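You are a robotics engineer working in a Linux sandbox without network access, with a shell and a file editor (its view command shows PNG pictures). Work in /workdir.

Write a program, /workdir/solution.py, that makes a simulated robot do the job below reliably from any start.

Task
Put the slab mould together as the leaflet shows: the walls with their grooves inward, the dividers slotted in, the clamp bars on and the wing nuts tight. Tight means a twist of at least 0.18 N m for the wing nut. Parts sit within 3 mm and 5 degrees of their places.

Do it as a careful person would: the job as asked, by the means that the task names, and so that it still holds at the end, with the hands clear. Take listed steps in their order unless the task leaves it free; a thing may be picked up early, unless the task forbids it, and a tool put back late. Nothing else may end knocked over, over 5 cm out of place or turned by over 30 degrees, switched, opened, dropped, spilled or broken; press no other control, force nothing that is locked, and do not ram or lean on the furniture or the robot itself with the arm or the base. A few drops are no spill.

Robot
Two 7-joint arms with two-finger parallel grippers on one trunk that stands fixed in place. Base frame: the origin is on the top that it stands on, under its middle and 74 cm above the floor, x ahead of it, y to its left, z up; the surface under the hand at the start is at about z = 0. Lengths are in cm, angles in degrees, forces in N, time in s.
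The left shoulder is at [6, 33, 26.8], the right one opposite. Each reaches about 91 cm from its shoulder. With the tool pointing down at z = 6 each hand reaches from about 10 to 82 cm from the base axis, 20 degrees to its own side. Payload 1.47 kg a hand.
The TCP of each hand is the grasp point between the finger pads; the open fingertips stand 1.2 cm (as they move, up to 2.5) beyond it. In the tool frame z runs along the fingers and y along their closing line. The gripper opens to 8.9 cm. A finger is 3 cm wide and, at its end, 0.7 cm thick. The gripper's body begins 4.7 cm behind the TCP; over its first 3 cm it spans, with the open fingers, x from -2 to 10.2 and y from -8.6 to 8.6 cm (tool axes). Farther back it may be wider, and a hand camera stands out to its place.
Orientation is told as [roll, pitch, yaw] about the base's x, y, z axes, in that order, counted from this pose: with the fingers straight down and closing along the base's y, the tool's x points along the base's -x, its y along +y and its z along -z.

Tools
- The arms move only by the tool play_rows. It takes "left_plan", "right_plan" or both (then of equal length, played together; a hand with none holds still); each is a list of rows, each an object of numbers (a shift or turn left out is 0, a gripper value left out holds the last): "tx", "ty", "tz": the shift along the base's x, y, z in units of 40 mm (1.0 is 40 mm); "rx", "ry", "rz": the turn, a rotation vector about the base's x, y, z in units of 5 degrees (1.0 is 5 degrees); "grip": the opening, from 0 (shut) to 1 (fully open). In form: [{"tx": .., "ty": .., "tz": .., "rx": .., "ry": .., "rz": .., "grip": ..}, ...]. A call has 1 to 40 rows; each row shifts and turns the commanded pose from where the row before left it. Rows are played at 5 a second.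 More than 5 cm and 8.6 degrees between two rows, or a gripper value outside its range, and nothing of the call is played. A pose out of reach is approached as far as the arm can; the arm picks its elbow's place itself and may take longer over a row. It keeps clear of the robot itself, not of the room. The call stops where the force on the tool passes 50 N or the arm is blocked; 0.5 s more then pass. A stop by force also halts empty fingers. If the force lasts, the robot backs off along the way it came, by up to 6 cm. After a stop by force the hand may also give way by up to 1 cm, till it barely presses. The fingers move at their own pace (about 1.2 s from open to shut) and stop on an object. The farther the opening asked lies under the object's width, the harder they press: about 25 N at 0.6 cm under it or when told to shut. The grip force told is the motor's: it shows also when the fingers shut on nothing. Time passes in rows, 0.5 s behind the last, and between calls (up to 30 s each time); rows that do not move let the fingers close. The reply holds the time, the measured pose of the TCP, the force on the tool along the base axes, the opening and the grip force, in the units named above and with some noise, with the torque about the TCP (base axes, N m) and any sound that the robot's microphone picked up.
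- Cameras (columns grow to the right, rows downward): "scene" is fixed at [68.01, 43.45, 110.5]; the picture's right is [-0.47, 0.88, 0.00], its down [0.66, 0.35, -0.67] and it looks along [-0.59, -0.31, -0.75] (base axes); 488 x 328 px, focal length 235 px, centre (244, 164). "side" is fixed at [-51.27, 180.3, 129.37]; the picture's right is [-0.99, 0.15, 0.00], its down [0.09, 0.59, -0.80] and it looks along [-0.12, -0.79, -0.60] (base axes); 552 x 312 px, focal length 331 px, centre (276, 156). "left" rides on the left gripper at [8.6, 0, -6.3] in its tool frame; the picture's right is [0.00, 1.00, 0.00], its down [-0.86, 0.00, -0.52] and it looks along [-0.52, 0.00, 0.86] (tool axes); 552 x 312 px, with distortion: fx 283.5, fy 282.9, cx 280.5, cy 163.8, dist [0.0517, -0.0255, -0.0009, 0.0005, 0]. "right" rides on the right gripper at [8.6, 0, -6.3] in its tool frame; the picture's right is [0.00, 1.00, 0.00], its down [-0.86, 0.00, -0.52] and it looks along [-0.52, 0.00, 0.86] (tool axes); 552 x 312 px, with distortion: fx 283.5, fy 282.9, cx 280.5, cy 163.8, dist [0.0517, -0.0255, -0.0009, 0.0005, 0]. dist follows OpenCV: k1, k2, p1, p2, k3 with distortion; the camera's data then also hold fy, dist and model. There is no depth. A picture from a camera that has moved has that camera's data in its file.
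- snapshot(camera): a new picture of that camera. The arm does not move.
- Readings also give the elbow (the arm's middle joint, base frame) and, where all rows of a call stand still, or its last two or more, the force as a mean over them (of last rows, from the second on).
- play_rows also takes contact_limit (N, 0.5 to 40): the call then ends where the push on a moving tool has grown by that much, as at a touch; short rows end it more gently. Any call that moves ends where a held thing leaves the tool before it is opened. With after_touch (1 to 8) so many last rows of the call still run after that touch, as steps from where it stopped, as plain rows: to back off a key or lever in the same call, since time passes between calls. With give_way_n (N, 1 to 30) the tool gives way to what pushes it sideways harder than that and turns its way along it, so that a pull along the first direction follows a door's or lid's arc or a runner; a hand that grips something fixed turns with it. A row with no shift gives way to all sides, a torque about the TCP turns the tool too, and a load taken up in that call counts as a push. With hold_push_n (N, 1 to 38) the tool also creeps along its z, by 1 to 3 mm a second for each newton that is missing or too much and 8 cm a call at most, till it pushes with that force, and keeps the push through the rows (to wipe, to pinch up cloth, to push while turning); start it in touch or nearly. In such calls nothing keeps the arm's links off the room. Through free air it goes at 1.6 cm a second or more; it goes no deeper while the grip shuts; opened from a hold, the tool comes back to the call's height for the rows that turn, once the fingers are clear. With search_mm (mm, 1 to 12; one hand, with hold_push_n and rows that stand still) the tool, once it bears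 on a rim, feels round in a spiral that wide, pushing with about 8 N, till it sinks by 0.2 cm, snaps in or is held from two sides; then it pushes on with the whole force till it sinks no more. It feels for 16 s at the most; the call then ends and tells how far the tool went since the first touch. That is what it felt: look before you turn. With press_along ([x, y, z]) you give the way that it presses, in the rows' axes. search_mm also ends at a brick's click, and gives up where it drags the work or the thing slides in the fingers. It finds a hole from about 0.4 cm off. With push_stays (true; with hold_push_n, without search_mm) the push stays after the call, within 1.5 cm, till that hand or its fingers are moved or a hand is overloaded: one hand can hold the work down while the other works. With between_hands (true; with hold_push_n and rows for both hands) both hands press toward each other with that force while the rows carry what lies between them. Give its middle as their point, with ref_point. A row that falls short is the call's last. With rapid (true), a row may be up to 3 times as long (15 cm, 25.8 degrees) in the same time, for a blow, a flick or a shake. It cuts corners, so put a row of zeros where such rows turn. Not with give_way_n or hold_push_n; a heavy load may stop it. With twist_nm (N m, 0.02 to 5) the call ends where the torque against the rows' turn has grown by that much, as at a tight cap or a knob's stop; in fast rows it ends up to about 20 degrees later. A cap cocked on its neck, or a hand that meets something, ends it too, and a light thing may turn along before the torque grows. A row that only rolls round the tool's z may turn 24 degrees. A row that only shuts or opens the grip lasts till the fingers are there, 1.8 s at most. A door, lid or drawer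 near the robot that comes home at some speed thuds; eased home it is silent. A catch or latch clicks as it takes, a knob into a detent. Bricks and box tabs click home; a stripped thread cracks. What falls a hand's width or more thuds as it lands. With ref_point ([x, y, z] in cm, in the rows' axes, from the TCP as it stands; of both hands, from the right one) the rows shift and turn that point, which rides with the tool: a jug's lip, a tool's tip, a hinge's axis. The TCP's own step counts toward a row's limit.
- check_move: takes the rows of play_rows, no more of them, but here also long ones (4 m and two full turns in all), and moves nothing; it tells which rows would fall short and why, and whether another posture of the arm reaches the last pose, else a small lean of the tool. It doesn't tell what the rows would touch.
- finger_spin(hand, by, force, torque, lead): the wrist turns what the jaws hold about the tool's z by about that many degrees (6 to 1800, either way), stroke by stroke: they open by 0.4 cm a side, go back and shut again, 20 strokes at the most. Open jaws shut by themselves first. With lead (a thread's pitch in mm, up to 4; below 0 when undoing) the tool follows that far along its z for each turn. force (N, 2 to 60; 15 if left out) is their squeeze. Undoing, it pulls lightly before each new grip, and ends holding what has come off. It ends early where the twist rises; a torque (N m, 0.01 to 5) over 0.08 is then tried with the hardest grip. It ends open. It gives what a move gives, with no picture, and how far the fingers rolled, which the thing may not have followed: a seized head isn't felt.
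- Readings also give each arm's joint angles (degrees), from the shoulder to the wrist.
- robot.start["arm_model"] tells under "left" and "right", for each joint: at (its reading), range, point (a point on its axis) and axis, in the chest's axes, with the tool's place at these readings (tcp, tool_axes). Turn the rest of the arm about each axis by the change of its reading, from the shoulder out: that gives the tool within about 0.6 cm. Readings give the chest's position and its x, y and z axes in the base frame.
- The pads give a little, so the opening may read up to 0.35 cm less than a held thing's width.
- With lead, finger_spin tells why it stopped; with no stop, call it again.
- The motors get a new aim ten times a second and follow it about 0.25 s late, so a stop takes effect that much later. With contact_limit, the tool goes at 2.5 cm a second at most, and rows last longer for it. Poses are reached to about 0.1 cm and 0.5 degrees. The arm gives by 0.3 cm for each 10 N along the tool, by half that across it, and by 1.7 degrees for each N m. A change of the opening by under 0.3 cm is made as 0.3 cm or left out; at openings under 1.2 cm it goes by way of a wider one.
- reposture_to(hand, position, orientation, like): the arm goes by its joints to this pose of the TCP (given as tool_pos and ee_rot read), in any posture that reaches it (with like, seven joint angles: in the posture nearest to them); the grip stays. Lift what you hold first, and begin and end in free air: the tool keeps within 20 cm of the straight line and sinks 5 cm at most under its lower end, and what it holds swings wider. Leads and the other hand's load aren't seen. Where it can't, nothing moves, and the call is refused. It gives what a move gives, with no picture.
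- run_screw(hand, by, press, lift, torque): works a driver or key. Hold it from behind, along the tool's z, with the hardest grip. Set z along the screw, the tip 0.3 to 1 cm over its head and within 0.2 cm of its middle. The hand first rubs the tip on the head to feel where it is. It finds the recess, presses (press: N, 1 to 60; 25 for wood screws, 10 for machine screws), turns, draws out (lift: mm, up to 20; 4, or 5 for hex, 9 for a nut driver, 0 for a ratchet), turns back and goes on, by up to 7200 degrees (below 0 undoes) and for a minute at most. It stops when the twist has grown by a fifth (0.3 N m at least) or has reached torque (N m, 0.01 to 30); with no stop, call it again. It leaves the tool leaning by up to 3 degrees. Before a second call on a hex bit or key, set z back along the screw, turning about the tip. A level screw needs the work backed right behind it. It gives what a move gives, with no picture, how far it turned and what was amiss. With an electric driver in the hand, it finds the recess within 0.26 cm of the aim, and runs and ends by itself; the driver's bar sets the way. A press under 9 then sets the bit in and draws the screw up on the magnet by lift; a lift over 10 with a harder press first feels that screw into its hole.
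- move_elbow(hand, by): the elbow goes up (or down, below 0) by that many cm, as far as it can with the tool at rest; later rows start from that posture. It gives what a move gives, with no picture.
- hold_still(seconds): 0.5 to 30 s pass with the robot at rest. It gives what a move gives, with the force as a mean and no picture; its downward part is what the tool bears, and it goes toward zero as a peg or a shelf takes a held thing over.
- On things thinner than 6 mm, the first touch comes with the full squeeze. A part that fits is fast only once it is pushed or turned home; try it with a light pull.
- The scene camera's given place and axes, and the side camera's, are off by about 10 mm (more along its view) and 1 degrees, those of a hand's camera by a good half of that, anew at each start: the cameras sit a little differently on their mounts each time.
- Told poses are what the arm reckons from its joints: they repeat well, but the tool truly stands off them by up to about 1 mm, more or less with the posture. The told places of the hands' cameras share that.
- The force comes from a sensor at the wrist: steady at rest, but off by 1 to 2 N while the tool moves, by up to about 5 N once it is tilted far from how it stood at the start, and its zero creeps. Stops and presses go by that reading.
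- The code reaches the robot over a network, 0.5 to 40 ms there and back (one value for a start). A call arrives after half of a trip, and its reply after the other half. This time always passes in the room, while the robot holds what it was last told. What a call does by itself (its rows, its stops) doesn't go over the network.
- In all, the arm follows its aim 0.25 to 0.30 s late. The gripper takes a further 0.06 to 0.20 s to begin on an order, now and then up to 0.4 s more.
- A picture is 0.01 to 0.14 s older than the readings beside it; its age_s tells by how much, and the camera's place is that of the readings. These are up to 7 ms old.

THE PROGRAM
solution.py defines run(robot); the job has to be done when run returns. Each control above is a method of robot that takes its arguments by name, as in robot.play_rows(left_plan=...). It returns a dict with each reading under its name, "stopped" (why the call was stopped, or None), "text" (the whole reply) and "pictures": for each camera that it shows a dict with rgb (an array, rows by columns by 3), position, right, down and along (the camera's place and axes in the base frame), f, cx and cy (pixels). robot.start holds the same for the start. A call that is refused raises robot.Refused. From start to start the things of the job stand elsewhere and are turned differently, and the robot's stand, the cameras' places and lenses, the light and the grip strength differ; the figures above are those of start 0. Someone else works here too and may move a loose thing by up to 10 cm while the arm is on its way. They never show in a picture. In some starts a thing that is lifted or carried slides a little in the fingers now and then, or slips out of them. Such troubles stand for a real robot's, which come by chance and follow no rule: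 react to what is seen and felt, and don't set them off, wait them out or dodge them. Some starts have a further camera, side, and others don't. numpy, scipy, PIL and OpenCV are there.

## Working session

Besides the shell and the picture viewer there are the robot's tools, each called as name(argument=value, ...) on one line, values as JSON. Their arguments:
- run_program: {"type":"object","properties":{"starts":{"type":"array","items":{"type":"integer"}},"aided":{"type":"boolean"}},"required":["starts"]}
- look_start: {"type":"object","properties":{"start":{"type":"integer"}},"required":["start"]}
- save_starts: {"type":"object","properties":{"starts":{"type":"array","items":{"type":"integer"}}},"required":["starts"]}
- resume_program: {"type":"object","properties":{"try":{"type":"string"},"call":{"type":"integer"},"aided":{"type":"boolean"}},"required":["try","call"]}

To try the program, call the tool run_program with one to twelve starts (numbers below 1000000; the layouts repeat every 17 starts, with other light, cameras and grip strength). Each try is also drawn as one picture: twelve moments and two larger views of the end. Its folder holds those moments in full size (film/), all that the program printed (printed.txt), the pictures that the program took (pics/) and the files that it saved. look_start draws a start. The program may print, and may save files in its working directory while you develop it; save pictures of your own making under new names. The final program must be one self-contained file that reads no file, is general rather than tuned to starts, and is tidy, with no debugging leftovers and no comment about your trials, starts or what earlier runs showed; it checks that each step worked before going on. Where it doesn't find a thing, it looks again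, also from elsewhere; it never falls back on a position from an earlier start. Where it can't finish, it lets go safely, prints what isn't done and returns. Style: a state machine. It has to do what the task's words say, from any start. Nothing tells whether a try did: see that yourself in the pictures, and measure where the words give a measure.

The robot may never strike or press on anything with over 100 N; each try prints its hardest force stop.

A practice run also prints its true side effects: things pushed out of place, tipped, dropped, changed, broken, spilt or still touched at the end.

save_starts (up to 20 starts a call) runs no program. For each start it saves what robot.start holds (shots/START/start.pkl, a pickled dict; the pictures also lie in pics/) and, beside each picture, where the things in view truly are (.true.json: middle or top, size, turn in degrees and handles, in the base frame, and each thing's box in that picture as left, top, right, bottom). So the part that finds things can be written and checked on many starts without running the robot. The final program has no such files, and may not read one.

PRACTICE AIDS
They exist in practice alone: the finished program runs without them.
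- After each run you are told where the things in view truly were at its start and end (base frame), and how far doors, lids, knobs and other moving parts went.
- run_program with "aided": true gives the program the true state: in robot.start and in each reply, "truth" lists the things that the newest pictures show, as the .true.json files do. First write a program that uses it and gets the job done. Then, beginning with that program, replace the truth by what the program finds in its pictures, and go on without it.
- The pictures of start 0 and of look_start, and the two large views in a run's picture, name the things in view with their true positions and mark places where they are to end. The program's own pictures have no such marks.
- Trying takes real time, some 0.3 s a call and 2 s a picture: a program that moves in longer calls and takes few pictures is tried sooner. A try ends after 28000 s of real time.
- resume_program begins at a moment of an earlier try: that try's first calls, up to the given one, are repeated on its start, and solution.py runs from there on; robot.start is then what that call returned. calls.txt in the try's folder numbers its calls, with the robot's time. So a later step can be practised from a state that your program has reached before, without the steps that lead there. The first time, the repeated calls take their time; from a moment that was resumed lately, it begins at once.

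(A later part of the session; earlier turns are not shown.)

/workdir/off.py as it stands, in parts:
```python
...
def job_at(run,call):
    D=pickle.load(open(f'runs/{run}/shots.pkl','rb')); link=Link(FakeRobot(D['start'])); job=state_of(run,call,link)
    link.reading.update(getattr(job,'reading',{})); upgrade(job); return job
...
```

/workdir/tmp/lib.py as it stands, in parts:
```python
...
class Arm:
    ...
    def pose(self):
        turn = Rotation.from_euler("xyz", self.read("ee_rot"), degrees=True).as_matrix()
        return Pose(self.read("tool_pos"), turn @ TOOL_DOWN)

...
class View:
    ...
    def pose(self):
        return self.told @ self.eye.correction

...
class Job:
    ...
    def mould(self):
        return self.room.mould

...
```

```bash
cd /workdir && cat off.py && cat devlog.py stop.py exp5.py res.sh lg.sh && W=200 ./lg.sh 029_start49 120 | head -60
```

```text
import sys,json,glob,os,pickle,time
exec(open('/workdir/tmp/lib.py').read())
log=print
from montage import montage
np.set_printoptions(precision=3,suppress=True,linewidth=200)
CAM=Pose([8.64,0,-6.24],np.c_[[0,1,0],[-.8552,0,-.5182],[-.5182,0,.8552]])
def load_view(png,eye,opening=8.87):
    j=json.load(open(png[:-4]+'.json')); j['rgb']=cv2.imread(png)[...,::-1].copy()
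    v=View(j,eye,Boxes()); v.robot_boxes=gripper_boxes(opening).placed(v.told@CAM.inv()).grown(.2); v.name=os.path.basename(png); return v
def draw(v,things,k=2,reach=1.5,gamma=.8,others=()):
    im=cv2.resize(((v.rgb[...,::-1]/255.)**gamma*255).astype(np.uint8),None,fx=k,fy=k,interpolation=cv2.INTER_CUBIC)
    c=v.colours()
    for t in things:
        m=Match(v,c,t,joined(o.boxes for o in list(things)+list(others) if o is not t).grown(.15),reach)
        for p,h in zip(v.project(m.points),m.hits):
            cv2.circle(im,tuple(((p+.5)*k-.5).round().astype(int)),1 if k>2 else 0,(0,255,0) if h else (0,0,255),-1)
    return im
def edge_report(views,thing,others=()):
    """mean outward offset in cm for every straight edge"""
    o=thing.outline(); key=np.round(np.c_[o.outward,(o.points*o.outward).sum(1),o.points[:,2]],2); acc={}
    for v in views:
        m=Match(v,v.colours(),thing,joined(x.boxes for x in others if x is not thing).grown(.15),2)
        rate=(m.pull*(o.outward[m.index]@thing.pose.R.T)).sum(1)
        for i,d,r,s in zip(m.index,m.offset,rate,m.strength):
            if s>3: acc.setdefault(tuple(key[i]),[]).append((d/r,d))
    for k,a in sorted(acc.items()):
        a=np.array(a)
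        if len(a)>8: print('  n',np.array(k[:2]),'at',k[3],'z',k[4],'N',len(a),'cm %.3f px %.2f mad %.2f'%(np.median(a[:,0]),np.median(a[:,1]),np.median(abs(a[:,1]-np.median(a[:,1])))))
class FakeRobot:
    def __init__(s,start): s.start=start
def load_shots(path,eyes=None):
    D=pickle.load(open(path,'rb')); link=Link(FakeRobot(D['start'])); arms=[Arm(link,h) for h in HANDS]
    eyes=eyes or {h:Eye() for h in HANDS}; V=[]
    for s in D['shots']:
        link.reading.update(s['reading']); a=arms[HANDS.index(s['hand'])]; o=arms[1-HANDS.index(s['hand'])]
        fingers=finger_boxes(a.opening)
        v=View(s['picture'],eyes[s['hand']],TRUNK+o.boxes()+a.pedestal+fingers.placed(a.pose).grown(.15)); v.hand=s['hand']; v.truth=s['reading'].get('truth',[]); v.tag=s.get('tag'); v.tool=a.pose; V.append(v)
    return V,eyes,arms,D
def gray(a,k=1):
    lo,hi=np.percentile(a,[.2,99.9]); im=np.clip((a-lo)/(hi-lo),0,1)*255
    return cv2.resize(cv2.cvtColor(im.astype(np.uint8),cv2.COLOR_GRAY2BGR),None,fx=k,fy=k)
def all_truth(V):
    T=[]
    for v in V:
        for t in v.truth:
            if not any(t['name']==u['name'] and np.allclose(t['centre'],u['centre'],atol=.3) for u in T): T.append(t)
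    return T
import base64,zlib,io
def state_of(run,call,link=None):
    S=pickle.load(open(f'runs/{run}/states.pkl','rb'))
    class U(pickle.Unpickler):
        def persistent_load(s,k): return link if k=='link' else None if k=='view' else globals()[k]
    return U(io.BytesIO(zlib.decompress(base64.b64decode(S[call])))).load()[0]
def load_run(run,call):
    job=state_of(run,call); V,eyes,arms,D=load_shots(f'runs/{run}/shots.pkl',{a.hand:a.eye for a in job.arms})
    for a in job.arms: a.link=arms[0].link
    return V,job

def job_at(run,call):
    D=pickle.load(open(f'runs/{run}/shots.pkl','rb')); link=Link(FakeRobot(D['start'])); job=state_of(run,call,link)
    link.reading.update(getattr(job,'reading',{})); upgrade(job); return job
def put(arm,pose,opening=None):
    r=arm.link.reading; r[arm.hand+'_tool_pos']=pose.p; r[arm.hand+'_ee_rot']=Rotation.from_matrix(pose.R@TOOL_DOWN).as_euler('xyz',degrees=True); r[arm.hand+'_joint angles']=arm.chain.solve(pose,True)
    if opening is not None: r[arm.hand+'_gripper_width']=opening

def upgrade(job):
    room=job.room
    room.__dict__.setdefault('chance',np.random.default_rng(0))
    for a in job.arms: a.__dict__.setdefault('balked',False); a.__dict__.setdefault('wary',False); c=functools.partial(Boxes.column,*a.chain.shoulder[:2]); a.stem=c(6.4,0,1.5)+c(5,0,33)
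    m=room.mould
    if m:
        m.__dict__.setdefault('untried',[m.steps[-1][c] for c in (0,3,1,2)]*2)
        for p in m.places: p.home=THREAD_TOP if p.kind is NUT else p.pose.p[2]
    job.__dict__.setdefault('unchecked',False)
    if job.plan: job.plan.__dict__.setdefault('misses',0)
    if m:
        for p,q in zip(m.places,[q for s in leaflet_steps() for q in s]): p.rests=q.rests
    if 'other_work' not in room.__dict__:
        f=room.fixtures; foot=Pose(f.centres[2],f.axes[2])@Pose((0,-29.75,-75))
        room.fixtures=leaflet_boxes(foot)+wall_boxes(foot)+Boxes(f.centres[3:],f.axes[3:],f.halves[3:]); room.other_work=leaflet_boxes(foot,36,120)
        parts=[t for t in room.loose if t.kind in (ONE_SLOT,TWO_SLOT)]
        if parts: room.other_work+=Holder(parts,job.bench,21.5,1.75).beyond


# ================= dev only
import pickle, time
np.set_printoptions(precision=3,suppress=True,linewidth=200)
OUT=open('out.txt','w')
def log(*a): print(*a,file=OUT,flush=True)
def st(tag,a): log(tag,a.hand,a.pose.p,a.read('ee_rot'),a.read('joint angles'),'F',a.read('contact_force'),'T',a.read('wrist_torque'),'w',a.opening,a.read('grasp_force'))
SHOTS=[]; TAG=['']
_view=Room.view
def _v(self,arm):
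    v=_view(self,arm); r=arm.link.reading
    SHOTS.append(dict(hand=arm.hand,tag=TAG[0],picture=r['pictures'][arm.hand],reading={k:x for k,x in r.items() if k not in('pictures','text')})); v.number=len(SHOTS)-1
    return v
Room.view=_v
_ti=Trouble.__init__
def _t(self,*a): log('   TROUBLE',*a); Exception.__init__(self,*a)
Trouble.__init__=_t
_rep=Arm.reposture
def _r(self,goal): log('   reposture',self.hand,self.read('joint angles')); _rep(self,goal)
Arm.reposture=_r
def dump(robot): pickle.dump(dict(shots=SHOTS,start={k:v for k,v in robot.start.items() if k!='pictures'}),open('shots.pkl','wb'))
_arr=Arm.follow
def _a(self,path,step=3.0):
    j=self.read('joint angles'); goal=path[-1]
    try: _arr(self,path,step)
    except Trouble:
        log('     from',j,'goal',goal.p,self.chain.solve(goal,True)); st('     at',self); log('     ',said(self.link.reading['text'])); raise
Arm.follow=_a
import io, base64, zlib
CALLS=[0]
_call=Link.call
def _c(self,name,**k):
    r=_call(self,name,**k); CALLS[0]+=1; return r
Link.call=_c
def _named():
    d={k:v for k,v in globals().items() if isinstance(v,(type,Kind)) and getattr(v,'__module__','')==Kind.__module__}
    return d
class _P(pickle.Pickler):
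    def persistent_id(s,o):
        if isinstance(o,Link): return 'link'
        if isinstance(o,View): return 'view'
        return s.names.get(id(o))
def save_state(job,state):
    f=io.BytesIO(); p=_P(f); p.names={id(v):k for k,v in _named().items()}; job.reading={k:x for k,x in job.arms[0].link.reading.items() if k not in('pictures','text','truth')}; p.dump((job,state.__name__))
    STATES[CALLS[0]]=base64.b64encode(zlib.compress(f.getvalue())).decode()
STATES={}
def load_state(robot,text):
    link=Link(robot)
    class U(pickle.Unpickler):
        def persistent_load(s,k): return link if k=='link' else None if k=='view' else globals()[k]
    job,name=U(io.BytesIO(zlib.decompress(base64.b64decode(text)))).load()
    job.views=[]
    return job,getattr(job,name)
def dump(robot):
    pickle.dump(dict(shots=SHOTS,start={k:v for k,v in robot.start.items() if k!='pictures'}),open('shots.pkl','wb'))
    pickle.dump(STATES,open('states.pkl','wb'))
RESUME=None
JOB=[None]
def STOP(job,state): return False
_ls=load_state
def load_state(robot,text):
    job,state=_ls(robot,text)
    for t in job.room.things+([job.plan.thing] if job.plan else []): t.views=[v for v in t.views if v]
    upgrade(job)
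    return job,state
def said(t): return ' | '.join(l for l in t.split('\n') if not l.startswith(('left_','right_','chest','clock')) and 'joints allow' not in l)[:400]

def upgrade(job):
    room=job.room
    room.__dict__.setdefault('chance',np.random.default_rng(0))
    for a in job.arms: a.__dict__.setdefault('balked',False); a.__dict__.setdefault('wary',False); c=functools.partial(Boxes.column,*a.chain.shoulder[:2]); a.stem=c(6.4,0,1.5)+c(5,0,33)
    m=room.mould
    if m:
        m.__dict__.setdefault('untried',[m.steps[-1][c] for c in (0,3,1,2)]*2)
        for p in m.places: p.home=THREAD_TOP if p.kind is NUT else p.pose.p[2]
    job.__dict__.setdefault('unchecked',False)
    if job.plan: job.plan.__dict__.setdefault('misses',0)
    if m:
        for p,q in zip(m.places,[q for s in leaflet_steps() for q in s]): p.rests=q.rests
    if 'other_work' not in room.__dict__:
        f=room.fixtures; foot=Pose(f.centres[2],f.axes[2])@Pose((0,-29.75,-75))
        room.fixtures=leaflet_boxes(foot)+wall_boxes(foot)+Boxes(f.centres[3:],f.axes[3:],f.halves[3:]); room.other_work=leaflet_boxes(foot,36,120)
        parts=[t for t in room.loose if t.kind in (ONE_SLOT,TWO_SLOT)]
        if parts: room.other_work+=Holder(parts,job.bench,21.5,1.75).beyond

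_T0=time.time()
def STOP(job,state): return time.time()-_T0>5400 or job.all_setbacks>12

def run(robot):
    if RESUME: CALLS[0]=RESUME[0]; job,state=load_state(robot,RESUME[1])
    else: job=Job(robot); state=job.look_around
    t0=time.time(); JOB[0]=job
    try:
        while state:
            save_state(job,state)
            TAG[0]=state.__name__; log('==',state.__name__,'call',CALLS[0],'real',round(time.time()-t0),'clock',job.arms[0].link.reading['clock'],'shot',len(SHOTS))
            if STOP(job,state): break
            try: state=state()
            except Trouble as trouble: state=job.setback(state,trouble)
        log('end',round(time.time()-t0),len(SHOTS),'setbacks',job.all_setbacks)
    except Exception:
        import traceback; log(traceback.format_exc()); print(traceback.format_exc())
    finally: dump(robot)
#!/bin/bash
# usage: res.sh RUN CALL [exp]  -> solution.py that resumes there
cd /workdir; python - "$1" "$2" <<'P'
import pickle,sys
S=pickle.load(open(f'runs/{sys.argv[1]}/states.pkl','rb')); c=int(sys.argv[2])
open('tmp/resume.py','w').write(f'\nRESUME=({c},{S[c]!r})\n')
P
./build.sh devlog.py tmp/resume.py ${3:-exp5.py}
#!/bin/bash
# compact log: lg.sh RUN [from-call] [grep -v pattern]
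sed -e 's/np.float64(\([^)]*\))/\1/g; s/array(\(\[[^]]*\]\))/\1/g; s/  */ /g; s/\[ /[/g; s/ ,/,/g; s/ \]/]/g' runs/$1/out.txt | awk -v c=${2:-0} '/^== /{on=($4>=c)} on' | grep -v -E "reposture|notches|singles|standing|^ ?$|^== carry${3:+|$3}" | cut -c1-${W:-200}
== make_room call 124 real 303 clock 243.3 shot 32
 slide [0. 0. 0.]
== choose call 124 real 331 clock 243.3 shot 32
 plan long wall [34.532 14.368 3.278] [('right', [1.6, -0., 4.825], [0., 0., -1.], 0.1, [0., -8.8, 2.], 0)] [] None
== hover call 124 real 335 clock 243.3 shot 32
 refit q 1.00 0.98 [196. 52.] [-0.002 -0.003 -0.09 0. -0. -0.008] [0.007 0.003 0.01 0. 0. 0.022]
 relocated [34.534 14.371 3.188] [0.002 0.003 -0.09] [-0. 0. -0.008]
== pick_up call 128 real 356 clock 282.2 shot 33
 down False ([-0.11, 0.02, 0.021], [-0.029, -0.091, -0.265])
 gripped 1.2 1.2 ([-0.11, 0.03, 0.031], [-0.029, -0.091, -0.265])
 TROUBLE the long wall slipped out of the right hand
 from [45.8 26.6 16. 108.6 -10.3 46.8 -113.9] goal [33.03 14.41 12.67] [60.452 21.068 0. 106.626 -0.577 53.087 -120.468]
 at right [33.07 14.45 12.66] [-0.9 0. 1.3] [44.8 22.1 17.5 106.3 -8.6 53.6 -115.] F [0.1 -0.2 0.2] T [0.03 0.02 -0.01] w 0.0 20.0
 stopped in row 3 (right hand): the held thing left the tool; the commanded pose is now the measured one
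== search_near call 134 real 364 clock 291.6 shot 33
 stray 0.77 q 0.00 0.50 gap -1.27 False False [34.414 19.403 3.328] [0.005 -0.022 -1.] [1. 1. 1. 15. 6. 4.]
 stray 0.73 q 0.74 0.15 gap 0.04 False True [34.581 11.964 1.345] [0.001 -0.933 0.359] [0.019 0.006 0.005 0.127 0.047 0.063]
 stray 0.73 q 0.75 0.15 gap 0.04 False True [34.59 11.965 1.344] [0.001 -0.933 0.36] [0.019 0.006 0.005 0.128 0.047 0.063]
 stray 0.61 q 0.18 0.24 gap -0.89 False False [31.873 23.538 4.021] [0.039 0.048 -0.998] [0.009 0.033 0.013 0.794 0.111 0.078]
 stray 0.52 q 0.29 0.33 gap -1.24 False False [31.608 29.117 3.134] [0.052 0.057 0.997] [0.051 0.218 0.183 1.417 1.524 2.114]
 stray 0.48 q 0.43 0.06 gap -3.48 False False [28.931 40.742 -1.773] [-0.001 -0.81 -0.587] [0.98 0.484 0.226 12.861 1.245 0.085]
 find long wall [33.07 14.45 2.] []
 stray 0.86 q 0.00 0.50 gap -1.21 False False [34.41 19.471 3.246] [0.005 -0.029 -1.] [1. 1. 1. 15. 6. 4.]
 stray 0.77 q 0.72 0.23 gap 0.03 False True [34.596 11.948 1.301] [0.001 -0.934 0.358] [0.009 0.005 0.004 0.091 0.036 0.049]
 stray 0.77 q 0.72 0.22 gap 0.02 False True [34.594 11.948 1.301] [0.001 -0.934 0.357] [0.009 0.005 0.004 0.091 0.036 0.049]
 stray 0.67 q 0.17 0.09 gap -2.07 False False [32.103 23.903 3.617] [-0.187 -0.008 -0.982] [0.014 0.029 0.016 0.566 0.115 0.108]
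 stray 0.60 q 0.07 0.04 gap -1.61 False False [31.757 26.748 1.662] [0.054 -0.955 0.29] [0.092 0.121 0.043 4.273 0.465 0.645]
 stray 0.45 q 0.32 0.15 gap -0.16 False True [39.213 29.549 8.271] [0.011 0.047 0.999] [0.015 0.02 0.005 0.446 0.042 0.034]
 find long wall [33.07 14.45 2.] []
== choose call 192 real 479 clock 427.5 shot 45
 plan long wall [34.449 19.386 3.271] [('right', [1.6, -0., 4.825], [0., 0., -1.], 0.1, [0., -8.8, 2.], 0)] [] None
== hover call 192 real 479 clock 427.5 shot 45
 refit q 1.00 0.98 [197. 52.] [-0.033 -0.046 -0.022 0. -0. 0.074] [0.006 0.003 0.01 0. 0. 0.022]
 relocated [34.481 19.433 3.249] [0.032 0.047 -0.022] [-0. 0. 0.074]
== pick_up call 195 real 492 clock 447.3 shot 46
 down False ([0.061, 0.029, 0.044], [-0.061, -0.216, -0.077])
 gripped 1.2 1.2 ([0.071, 0.009, 0.024], [0.035, -0.014, 0.223])
== line_up call 201 real 501 clock 456.8 shot 46
 refit q 0.82 0.85 [78. 18.] [0.08 -0.039 -0. -0. 0. 0.066] [0.004 0.005 0. 0. 0. 0.049]
 mould q 0.99 n 421 [0.042 -0.008 -0.003 -0.052 -0.077 0.079] [0.013 0.005 0.009 0.05 0.046 0.041]
 rest True [0. -9.5 2.8] -0.013 ([-0.4, -0.1, 0.], [0.02, -0.06, 0.01])
 refit q 1.00 0.95 [78. 19.] [-0.015 -0.031 0. -0. -0. 0.192] [0.003 0.005 0. 0. 0. 0.048]
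 mould q 0.96 n 96 [-0.006 -0.026 -0.015 0.015 -0.009 -0.052] [0.021 0.006 0.012 0.067 0.067 0.063]
 line up ([-0.023, -0.007, -0.042], [0.006, -0.1, -0.221])
 refit q 0.98 0.95 [78. 20.] [0.032 -0.019 0. -0. -0. -0.013] [0.003 0.005 0. 0. 0. 0.048]
 mould q 0.98 n 96 [-0.015 0.002 -0.021 0.021 -0.009 -0.001] [0.021 0.006 0.012 0.067 0.067 0.063]
 line up ([-0.031, -0.045, -0.028], [0.006, -0.1, -0.009])
== seat call 228 real 544 clock 492.1 shot 49
 peck [0 0 0] [0.004 -0.013 1.068] 0.01
 at -0.42 [0.004 -0.003 0.378]
 pressed [0. 0.] -0.01 [[-0.451, 0.829, 0.6], [-0.084, 0.095, -0.05]]
== let_go call 233 real 554 clock 500.4 shot 49
 press long wall [-6.484 -0.004 7.473] 0.076 [-0.2 0. 0.3]
== check_part call 239 real 562 clock 510.1 shot 49
 mould q 0.90 n 685 [0.001 0.014 -0.016 -0.043 -0.093 -0.096] [0.006 0.003 0.006 0.021 0.028 0.017]
 long wall [-0.009 0.011 -0.] -0.08
== choose call 242 real 565 clock 513.6 shot 50
== search_wide call 242 real 565 clock 513.6 shot 50
 stray 0.59 q 0.23 0.07 gap -1.37 False False [40.435 -2.546 3.802] [-0.066 0.045 -0.997] [0.997 0.433 0.121 13.001 0.823 0.851]
 stray 0.59 q 0.00 0.50 gap -1.28 False False [40.13 -2.832 4.344] [-0.005 0.029 1.] [1. 1. 1. 15. 6. 4.]
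```

```bash
cd /workdir && ./build.sh devlog.py stop.py exp5.py && W=200 ./lg.sh 029_start49 242 | sed -n 1,24p && cat > t50.py <<'E'
from off import *
job=job_at('029_start49',250)
room=job.room
print('base',job.mould.base.pose.p,job.mould.base.pose.yaw)
for t in room.loose: print(t.kind.name,t.middle,round(t.pose.yaw),t.pose.R[2])
print(room.fixtures.centres,room.fixtures.halves)
E
python t50.py; cat src/f_find.py
```

```text
== choose call 242 real 565 clock 513.6 shot 50
== search_wide call 242 real 565 clock 513.6 shot 50
 stray 0.59 q 0.23 0.07 gap -1.37 False False [40.435 -2.546 3.802] [-0.066 0.045 -0.997] [0.997 0.433 0.121 13.001 0.823 0.851]
 stray 0.59 q 0.00 0.50 gap -1.28 False False [40.13 -2.832 4.344] [-0.005 0.029 1.] [1. 1. 1. 15. 6. 4.]
 stray 0.58 q 1.00 0.98 gap 0.03 False True [34.595 11.814 1.797] [-0.002 -0.821 -0.571] [0.014 0.01 0.005 0.23 0.056 0.098]
 stray 0.58 q 1.00 0.98 gap 0.03 False True [34.595 11.814 1.797] [0.002 -0.821 0.571] [0.014 0.01 0.005 0.23 0.055 0.097]
 stray 0.58 q 1.00 0.98 gap 0.03 False True [34.594 11.814 1.797] [0.002 -0.821 0.571] [0.014 0.01 0.005 0.228 0.055 0.097]
 stray 0.58 q 1.00 0.98 gap 0.03 False True [34.595 11.814 1.797] [0.002 -0.821 0.571] [0.014 0.01 0.005 0.23 0.055 0.097]
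 find long wall [35.6 -3.2 2.] [([34.595, 11.814, 1.797], [-0.002, -0.821, -0.571])]
== choose call 250 real 585 clock 529.0 shot 53
 TROUBLE no way was found to fetch a long wall
== search_near call 250 real 591 clock 529.0 shot 53
 stray 0.72 q 0.70 0.19 gap 0.04 False True [34.655 11.975 1.377] [0. -0.932 0.362] [0.018 0.006 0.005 0.132 0.048 0.063]
 stray 0.72 q 0.70 0.19 gap 0.04 False True [34.653 11.975 1.378] [0. -0.933 0.361] [0.018 0.006 0.005 0.133 0.048 0.063]
 stray 0.72 q 0.70 0.19 gap 0.04 False True [34.652 11.975 1.377] [0. -0.932 0.361] [0.018 0.006 0.005 0.133 0.048 0.063]
 stray 0.60 q 0.15 0.38 gap -1.52 False False [31.67 25.326 2.369] [0.1 0.232 0.968] [0.018 0.088 0.018 1.495 0.151 0.223]
 stray 0.53 q 0.19 0.01 gap -1.10 False False [36.444 23.152 3.112] [0.16 0.461 0.873] [0.07 0.054 0.026 1.164 0.178 0.149]
 stray 0.52 q 0.22 0.05 gap -1.02 False False [34.261 25.838 7.034] [0.03 -0.789 -0.614] [0.413 0.15 0.036 5.212 0.359 1.763]
 find long wall [34.595 11.814 2.] []
 stray 0.75 q 0.67 0.19 gap 0.05 False True [34.367 11.951 1.312] [0.005 -0.933 0.359] [0.017 0.006 0.005 0.11 0.048 0.059]
 stray 0.75 q 0.67 0.18 gap 0.04 False True [34.365 11.951 1.311] [0.006 -0.934 0.359] [0.017 0.006 0.005 0.109 0.049 0.059]
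 stray 0.63 q 0.19 0.10 gap -1.40 False False [32.136 23.527 3.503] [0.018 -0.434 -0.901] [0.022 0.05 0.016 1.245 0.132 0.102]
 stray 0.45 q 0.37 0.16 gap 0.39 False True [33.184 31.441 6.244] [0.012 -0.874 0.486] [0.018 0.004 0.005 0.095 0.046 0.042]
 stray 0.42 q 0.61 0.22 gap 5.98 False False [34.711 41.106 10.187] [-0.004 -0.24 0.971] [0.027 0.049 0.051 0.668 0.306 0.147]
base [31.323 -3.187 -0.074] 93.34010255613597
short wall [34.258 29.366  3.289] -179 [-0.001  0.009  1.   ]
short wall [34.354 24.389  3.287] -179 [-0.     0.002  1.   ]
one-slot divider [ 33.361 -24.343   2.931] 2 [ 0.002 -0.006  1.   ]
one-slot divider [ 33.509 -28.039   2.94 ] 2 [-0.    -0.005  1.   ]
two-slot divider [ 33.174 -20.666   2.927] 2 [ 0.003 -0.009  1.   ]
clamp bar [ 30.696 -32.98    1.315] 2 [0.    0.024 1.   ]
clamp bar [ 30.891 -38.168   1.324] 2 [0.002 0.018 1.   ]
wing nut [17.566 37.241  0.552] 32 [-0.02   0.927 -0.374]
wing nut [42.962 38.889  0.601] -49 [ 0.022  0.909 -0.415]
wing nut [ 6.104 13.991  0.568] -164 [ 0.049  0.914 -0.403]
wing nut [ 13.472 -10.94    0.428] -26 [-0.01   0.874 -0.485]
[[ 59.934  -3.2    11.585]
 [ 65.6    -3.2    13.5  ]
 [ 78.35   -3.2    75.   ]
 [ 63.85   -3.2    33.   ]
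 [ 31.401  21.772   0.329]
 [ 39.949  19.464   1.322]
 [ 28.951  19.282   1.319]
 [ 40.035  14.437   1.337]
 [ 29.037  14.237   1.32 ]
 [ 39.759  29.445   1.343]
 [ 28.761  29.254   1.335]
 [ 39.853  24.482   1.337]
 [ 28.855  24.287   1.337]
 [ 30.519 -29.791   0.277]
 [ 27.87  -24.559   1.268]
 [ 38.862 -24.146   1.295]
 [ 28.013 -28.254   1.292]
 [ 39.005 -27.839   1.288]
 [ 27.684 -20.885   1.259]
 [ 38.676 -20.477   1.296]] [[ 22.5    4.    15.  ]
 [ 22.5    4.    13.5 ]
 [200.    11.25  75.  ]
 [200.     5.75   4.  ]
 [ 14.    10.     0.35]
 [  0.75   1.25   0.55]
 [  0.75   1.25   0.55]
 [  0.75   1.25   0.55]
 [  0.75   1.25   0.55]
 [  0.75   1.25   0.55]
 [  0.75   1.25   0.55]
 [  0.75   1.25   0.55]
 [  0.75   1.25   0.55]
 [ 14.    10.75   0.35]
 [  0.75   0.85   0.55]
 [  0.75   0.85   0.55]
 [  0.75   0.85   0.55]
 [  0.75   0.85   0.55]
 [  0.75   0.85   0.55]
 [  0.75   0.85   0.55]]


# ---------------------------------------------------------------- finding things

def warmth(colours):
    return (colours[..., 0] - colours[..., 2]) / (colours[..., 0] + colours[..., 2] + 10)


def not_brown(colours):
    return -np.clip(warmth(colours), 0, 0.4)


def paleness(colours):
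    high, low = colours.max(-1), colours.min(-1)
    return np.clip(low / (high + 5), 0.55, 0.85) + 0.1 * np.log(low + 20)


def tinted(tint):
    return lambda colours: np.log(np.maximum(colours @ tint.astype(np.float32), 0) + 25)


class TopView:
    """A feature of the pictures, gathered on a level plane."""

    def __init__(self, views, feature, frame, halves, step, hiding=Boxes()):
        self.frame, self.step = frame, step
        self.counts = np.round(np.array(halves) / step).astype(int)
        xs, ys = (np.arange(-count, count + 1) * step for count in self.counts)
        points = frame(np.stack(np.meshgrid(xs, ys, [0.0]), -1)[:, :, 0])
        total, self.weight = np.zeros((2, len(ys), len(xs)), np.float32)
        for view in views:
            pixels = view.project(points)
            rays = view.pose.p - points
            trust = sample(view.free_mask(hiding), pixels) * (30 * rays[..., 2] / (rays * rays).sum(-1)) ** 2
            total += trust * sample(feature(view.colours()), pixels)
            self.weight += trust
        known = self.weight > 0.01
        self.values = total / np.maximum(self.weight, 1e-6)
        self.values[~known] = np.median(self.values[known]) if known.any() else 0

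    def place(self, column, line):
        return self.frame(np.r_[(np.array([column, line]) - self.counts) * self.step, 0])

    def search(self, pairs, angles, count, apart=2.0):
        """Best places for a pattern of patches (x, y, length, width): in each pair the first outshines the second."""
        side = int(np.hypot(*self.counts)) + 1
        border = int(max(max(abs(x), abs(y)) for pair in pairs for x, y, _, _ in pair) / self.step) + 1
        inner, found = 2 * side + 1, []
        for angle in angles:
            turn = spin(angle * Z)[:2, :2]
            warp = np.c_[turn, self.counts - turn @ np.full(2, side + border)]
            turned = cv2.warpAffine(self.values, warp, (inner + 2 * border,) * 2, borderMode=cv2.BORDER_REPLICATE,
                                    flags=cv2.INTER_LINEAR | cv2.WARP_INVERSE_MAP)
            means = {size: cv2.blur(turned, tuple(2 * int(extent / self.step / 2) + 1 for extent in size))
                     for size in {patch[2:] for pair in pairs for patch in pair}}

            def mean(patch):
                left, top = (border + round(at / self.step) for at in patch[:2])
                return means[patch[2:]][top:top + inner, left:left + inner]

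            steps = [mean(bright) - mean(dark) for bright, dark in pairs]
            score = 0.75 * functools.reduce(cv2.min, steps) + 0.25 / len(steps) * sum(steps)
            for _ in range(count):
                _, best, _, at = cv2.minMaxLoc(score)
                cv2.circle(score, at, round(apart / self.step), -9.0, -1)
                centre = self.place(*warp @ np.r_[np.add(at, border), 1])
                found.append((best, Pose(centre, self.frame.R @ spin(angle * Z))))
        best_apart = []
        for score, pose in sorted(found, key=lambda each: -each[0]):
            if all(np.linalg.norm(pose.p - other.p) > apart for _, other in best_apart):
                best_apart.append((score, pose))
                if len(best_apart) == count:
                    break
        return best_apart


def strip_pattern(length, width):
    """A strip that outshines its sides, third by third, and what lies beyond its ends."""
    third, core, flank = length / 3, 0.7 * width, 0.5
    pairs = [((x * third, 0, third, core), (x * third, side * (width / 2 + 0.45), third, flank))
             for x in (-1, 0, 1) for side in (-1, 1)]
    return pairs + [((end * (length / 2 - 0.7), 0, 0.8, core), (end * (length / 2 + 0.7), 0, 0.8, core))
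                    for end in (-1, 1)]


def find_base(views):
    """The base, roughly and up to a quarter turn: a pale square within a brown frame."""
    pairs = [((7 * x, 7 * y) + size, (10.3 * x, 10.3 * y) + size)
             for x, y, size in ((1, 0, (2, 13)), (-1, 0, (2, 13)), (0, 1, (13, 2)), (0, -1, (13, 2)))]
    plan = TopView(views, not_brown, flat(30, 0, FLOOR_TOP), (70, 100), 0.4)
    score, pose = plan.search(pairs, np.arange(0, 90, 3), 1)[0]
    return pose.at_height(0) if score > 0.12 else None


def find_leaflet(views, base):
    """The middle of the leaflet's foot, with y pointing away from the reader; it stands just behind the base."""
    pairs = [((x, 1.2, 13, 1.2), (x, -0.9, 13, 0.8)) for x in (-13.5, 0, 13.5)]
    pairs += [((end * 19, 1.5, 2.4, 2), (end * 23.5, 0.5, 2.4, 2)) for end in (-1, 1)]
    plan = TopView(views, paleness, base, (40, 40), 0.4)
    return next((pose for score, pose in plan.search(pairs, np.arange(0, 360, 1.5), 12, apart=5.0)
                 if score > 0.05 and np.all(np.abs(pose.local(base.p)[:2] + (0, 20)) < (22, 10))), None)


def leaflet_boxes(foot, left=-22.5, right=22.5):
    """A leaning leaflet with its stand."""
    sheet = Boxes.spanning((left, right, 0, 8, 0, 30)).placed(Pose(R=spin(-26.8 * X)))
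    return (sheet + Boxes.spanning((left, right, 12, 20, 0, 27))).placed(foot)


def wall_boxes(foot):
    """The room's wall behind the leaflet, and its window sill."""
    return Boxes.spanning((-200, 200, 17.5, 40, 0, 150), (-200, 200, 8.5, 20, 29, 37)).placed(foot)


def white_balance(views, base, eye):
    """Learns a camera's colour cast from the mould's white floor."""
    grid = np.linspace(-6, 6, 9)
    points = base(np.stack(np.meshgrid(grid, grid, [FLOOR_TOP]), -1).reshape(-1, 3))
    seen = [np.zeros((0, 3))]
    for view in views:
        if view.eye is eye:
            pixels = view.project(points)[None]
            seen.append(sample(view.rgb, pixels)[sample(view.free_mask(), pixels) > 0.99])
    seen = np.vstack(seen)
    seen = seen[(seen.max(1) < 250) & (seen.min(1) > 60)]
    if len(seen) > 20:
        eye.balance = np.median(seen.mean(1, keepdims=True) / seen, 0).astype(np.float32)


def notch_evidence(views, thing, scenery):
    """How clearly the grooves or slots show that a part would have on its upper side."""
    gaps = thing.outline().gaps
    if not len(gaps):
        return 0.13
    feature = tinted(thing.outline().tint[0])
    blockers = joined(other.boxes for other in scenery if other is not thing)
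    points = thing.pose(np.r_[gaps, gaps + 1.2 * X, gaps - 1.2 * X])
    total = weight = 0.0
    for view in views:
        pixels = view.project(points)
        usable = view.within(pixels) & ~(blockers + view.robot_boxes).hide(points, view.pose.p)
        usable = usable.reshape(3, -1).all(0)
        if usable.any():
            values = sample(feature(view.colours(0.3)), pixels[None]).reshape(3, -1)
            trust = np.linalg.norm(thing.pose.p - view.pose.p) ** -4
            total += trust * (values[1:].mean(0) - values[0])[usable].sum()
            weight += trust * usable.sum()
    return total / weight if weight else 0.0


def right_way_round(views, thing, kinds, axes, scenery):
    """Of the parts that have a thing's shape, half turned or not, the one whose notches show best."""
    poses = [thing.pose] + [thing.pose @ Pose().turned(180 * axis, thing.kind.middle) for axis in axes]
    options = [Thing(kind, pose) for kind in kinds for pose in poses]
    log('    notches', [round(notch_evidence(views, option, scenery), 2) for option in options])
    return max(options, key=lambda option: notch_evidence(views, option, scenery))


LOOSE = (1.0, 1.0, 0.3, 0.3, 1.0, 4.0)


def find_standing(views, kinds, frame, halves, scenery, count):
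    """Parts of like shape that stand upright on a level frame."""
    kind, found = kinds[0], []
    plan = TopView(views, tinted(kind.outlines[0].tint[0]), frame.raised(kind.height), halves, 0.15)
    for score, pose in plan.search(strip_pattern(kind.length, kind.width), np.arange(0, 180, 1.5), count):
        thing = Thing(kind, pose.raised(-kind.height))
        group = Group([thing], LOOSE)
        fit(views, [group], scenery, reaches=FINE)
        log('  standing', kind.name, '%.2f %.2f' % (score, group.quality), thing.pose.p, round(thing.pose.yaw, 1))
        apart = joined(other.boxes for other in scenery).distance(thing.boxes) > -0.1
        if score > 0.15 and group.found and apart:
            found.append(right_way_round(views, thing, kinds, [Z], scenery))
    return found


class Holder:
    """The holder of a row of parts: a plate with pegs, which begins by the rim's width before the first part."""

    def __init__(self, parts, bench, width, rim):
        first = min(parts, key=lambda part: abs(bench.local(part.pose.p)[0]))
        frame = flat(*first.pose.p, heading(first.pose.R[:, 0] * np.sign(first.pose.R[:, 0] @ bench.R[:, 1])))
        away = -np.sign(frame.local(bench.p)[1])
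        near, far = -rim * away, (width - rim) * away
        self.boxes = Boxes.spanning((-17, 11, near, far, -HOLDER_TOP, -0.1)).placed(frame)
        for part in parts:
            half = part.kind.width / 2 + 0.65
            self.boxes += Boxes.spanning(*[(x - 0.75, x + 0.75, -half, half, 0, 1.1) for x in (-5.5, 5.5)]).placed(part.pose)
        self.free_spots = list(frame([(x, y, 0) for x in (-11.5, 0) for y in np.linspace(near, far, 5)[1:-1]]))
        self.beyond = Boxes.spanning((-22, 16, far + 3.5 * away, far + 60 * away, -HOLDER_TOP, 5.4)).placed(frame)
```

```bash
cd /workdir && cat src/e_camera.py
```

```text
# ---------------------------------------------------------------- pictures

class Eye:
    """What has been learnt about a hand's camera: how it sits on its mount, and its colour cast."""

    def __init__(self):
        self.error = np.zeros(6)
        self.balance = np.ones(3, np.float32)

    @property
    def correction(self):
        return Pose(self.error[:3], spin(self.error[3:]))


class View:
    """One picture of a hand's camera, with the robot's parts that stood in its way."""

    def __init__(self, picture, eye, robot_boxes):
        self.rgb = np.asarray(picture["rgb"], np.uint8)
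        self.eye, self.robot_boxes = eye, robot_boxes
        axes = np.c_[picture["right"], picture["down"], picture["along"]]
        self.told = Pose(picture["position"], Rotation.from_matrix(axes).as_matrix())
        self.focal = np.array([picture["f"], picture.get("fy", picture["f"])], float)
        self.centre = np.array([picture["cx"], picture["cy"]], float) - 0.5
        self.lens = np.array(picture.get("dist", np.zeros(5)), float)
        self.size = np.array(self.rgb.shape[1::-1])

    @property
    def pose(self):
        return self.told @ self.eye.correction

    def colours(self, blur=0.7):
        return cv2.GaussianBlur(self.rgb * self.eye.balance, (0, 0), blur)

    def project(self, points):
        """Pixels of points; those behind the camera or far off its axis land outside the picture."""
        local = self.pose.local(points)
        x, y = np.moveaxis(local[..., :2] / np.maximum(local[..., 2:], 1e-3), -1, 0)
        k1, k2, p1, p2, k3 = self.lens
        r2 = np.minimum(x * x + y * y, 2.0)
        gain = 1 + r2 * (k1 + r2 * (k2 + r2 * k3))
        bent = np.stack([x * gain + 2 * p1 * x * y + p2 * (r2 + 2 * x * x),
                         y * gain + 2 * p2 * x * y + p1 * (r2 + 2 * y * y)], -1)
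        return np.where((r2 < 2.0)[..., None], bent * self.focal + self.centre, -1000.0)

    def within(self, pixels, border=2.0):
        return ((pixels > border) & (pixels < self.size - 1 - border)).all(-1)

    def free_mask(self, others=Boxes()):
        """1 where neither the robot nor one of the other boxes is in the picture."""
        mask = np.pad(np.ones(self.size[::-1] - 4, np.float32), 2)
        for corners in self.pose.local((self.robot_boxes + others).corners()):
            front, back = corners[corners[:, 2] > 0.5], corners[corners[:, 2] <= 0.5]
            if len(front):
                cuts = [a + (b - a) * (a[2] - 0.5) / (a[2] - b[2]) for a in front for b in back]
                points = np.vstack([front] + cuts)
                pixels = points[:, :2] / points[:, 2:] * self.focal * 1.015 + self.centre
                cv2.fillConvexPoly(mask, cv2.convexHull(pixels.round().astype(np.int32)), 0.0)
        return mask


def sample(image, pixels, how=cv2.INTER_LINEAR):
    """Values of an image at pixels given as a table (rows, columns, 2)."""
    return cv2.remap(image, pixels.astype(np.float32), None, how)


# ---------------------------------------------------------------- fitting edges

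GLARE = 0.17  # pixels by which a bright face seems larger than it is


class Match:
    """The edges in a view that lie nearest to a thing's outline.

    A narrow flank blurs with its edge, so such edges are left out: the more of them, the choosier the match.
    """

    def __init__(self, view, colours, thing, blockers, reach, choosy=False):
        camera = view.pose
        outline = thing.outline(camera.p)
        edges = outline.seen_from(thing.pose.local(camera.p))
        points = thing.pose(edges)
        at = view.project(points)
        along = view.project(thing.pose(edges + 0.05 * outline.along)) - at
        scale = np.linalg.norm(along, axis=1) / 0.05 + 1e-9
        along /= 0.05 * scale[:, None]
        normal = along[:, ::-1] * [-1, 1]
        outward = view.project(thing.pose(edges + 0.05 * outline.outward)) - at
        normal *= np.sign((normal * outward).sum(1))[:, None]
        foot = view.project(thing.pose(edges - outline.depth[:, None] * outline.normal))
        flank = ((foot - at) * normal).sum(1)
        usable = view.within(at, reach + 3) & ((flank < 0.3) | ((flank > 6) if choosy else (flank > 4) | (scale > 15)))
        usable &= (outline.inset * scale > 2) | (outline.inset > 0.08) & (scale > 12) & (outline.inset * scale > 1.2)
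        keep = np.flatnonzero(usable)
        blockers = blockers + view.robot_boxes + thing.boxes.grown(-0.03)
        keep = keep[~blockers.hide(thing.pose(outline.points[keep]), camera.p)]
        self.index, self.points = keep, points[keep]
        self.crosswise = np.abs(outline.along[keep, 0]) < 0.7
        self.offset, self.strength = self._search(colours, at[keep], normal[keep], along[keep],
                                                  outline.tint[keep], reach)
        local, normal = camera.local(self.points), normal[keep]
        pull = np.c_[normal, -(normal * local[:, :2]).sum(1) / local[:, 2]] * view.focal[0] / local[:, 2:]
        self.pull = pull @ camera.R.T

    @staticmethod
    def _search(colours, at, normal, along, tint, reach):
        """Offset in pixels and strength of the best step across each point."""
        if not len(at):
            return np.zeros(0), np.zeros(0)
        offsets = np.arange(-round(2 * reach) - 2, round(2 * reach) + 3) / 2
        line = at[:, None] + offsets[:, None] * normal[:, None]
        profile = sum(sample(colours, line + side * along[:, None], cv2.INTER_CUBIC) for side in (-1, 0, 1)) / 3
        step = profile[:, :-2] - profile[:, 2:]
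        size = np.linalg.norm(step, axis=2) * ((step * tint[:, None]).sum(2) > 0)
        before, peak, after = size[:, :-2], size[:, 1:-1], size[:, 2:]
        offsets = offsets[2:-2]
        merit = peak * ((peak >= before) & (peak > after) & (before > 0) & (after > 0))
        best = np.arange(len(at)), np.argmax(merit * np.exp(-(offsets / reach) ** 2), 1)
        bend = np.minimum(before[best] - 2 * peak[best] + after[best], -1e-6)
        between = np.clip(0.25 * (before[best] - after[best]) / bend, -0.5, 0.5)
        return offsets[best[1]] + between - GLARE, merit[best]

    @property
    def hits(self):
        return (np.abs(self.offset) < 0.8) & (self.strength > 3)

    def rates(self, centre, axes):
        """How the outline's pixels move with a shift (cm) and a turn (degrees) in these axes."""
        return np.c_[self.pull @ axes, np.radians(np.cross(self.points - centre, self.pull)) @ axes]


class Group:
    """Things that a fit moves as one, and how far they may be off: 3 shifts and 3 turns in given axes."""

    def __init__(self, things, doubt, frame=None):
        self.things, self.doubt = list(things), np.maximum(np.array(doubt, float), 1e-4)
        self.frame = frame or self.things[0].pose
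        self.total = np.zeros(6)
        self.seen, self.hits = np.zeros((2, 2))
        self.spread = self.doubt

    def move(self, step):
        motion = self.frame @ Pose(step[:3], spin(step[3:])) @ self.frame.inv()
        for thing in self.things:
            thing.pose = motion @ thing.pose
        self.total += step

    @property
    def quality(self):
        """Share of the outline in sight that was found in its place."""
        return self.hits.sum() / max(self.seen.sum(), 20)

    @property
    def ends_quality(self):
        """The same for the edges that run across, which alone tell the place lengthwise."""
        return (self.hits[1] + 1) / (self.seen[1] + 2)

    @property
    def found(self):
        return self.quality > 0.5 and self.ends_quality > 0.3


RESTING = (1.0, 1.0, 0.0, 0.0, 0.0, 4.0)
MOUNT_DOUBT = np.array([0.6, 0.6, 1.2, 0.7, 0.7, 0.7])
COARSE, FINE = (7, 5, 3, 2, 1.5), (3, 2, 1.5)


def fit(views, groups, scenery=(), eyes=(), reaches=COARSE, choosy=False):
    """Moves the groups, and corrects the eyes, till the outlines lie on the edges in the views."""
    pictures = [view.colours() for view in views]
    moving = [thing for group in groups for thing in group.things]
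    everything = moving + [thing for thing in scenery if thing not in moving]
    doubt = np.concatenate([group.doubt for group in groups] + [MOUNT_DOUBT] * len(eyes))
    for reach in reaches:
        tables, offsets, weights = [], [], []
        for place, group in enumerate(groups):
            group.seen, group.hits = np.zeros((2, 2))
            for thing in (thing for thing in group.things if thing.kind.outlines):
                blockers = joined(other.boxes for other in everything if other is not thing).grown(0.15)
                for view, colours in zip(views, pictures):
                    match = Match(view, colours, thing, blockers, reach, choosy)
                    table = np.zeros((len(match.points), len(doubt)))
                    table[:, 6 * place:6 * place + 6] = match.rates(group.frame.p, group.frame.R)
                    if view.eye in eyes:
                        first = 6 * (len(groups) + eyes.index(view.eye))
                        table[:, first:first + 6] = -match.rates(view.pose.p, view.pose.R)
                    tables.append(table)
                    offsets.append(match.offset)
                    weights.append(np.clip((match.strength - 2) / 8, 0, 1) / 0.5 ** 2)
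                    group.seen += np.bincount(match.crosswise, minlength=2)
                    group.hits += np.bincount(match.crosswise, match.hits, 2)
        table, offset, weight = np.vstack(tables), np.concatenate(offsets), np.concatenate(weights)
        total = np.concatenate([group.total for group in groups] + [eye.error for eye in eyes])
        step = np.zeros(len(doubt))
        for scale in np.geomspace(reach, reach / 5, 5):
            trust = weight / (1 + ((offset - table @ step) / scale) ** 2)
            normal = table.T @ (table * trust[:, None]) + np.diag(doubt ** -2)
            step = np.linalg.solve(normal, table.T @ (trust * offset) - total / doubt ** 2)
        spread = np.sqrt(np.diag(np.linalg.inv(normal))).reshape(-1, 6)
        for group, own, own_spread in zip(groups, step.reshape(-1, 6), spread):
            group.move(own)
            group.spread = own_spread
        for eye, own in zip(eyes, step.reshape(-1, 6)[len(groups):]):
            eye.error = eye.error + own
```

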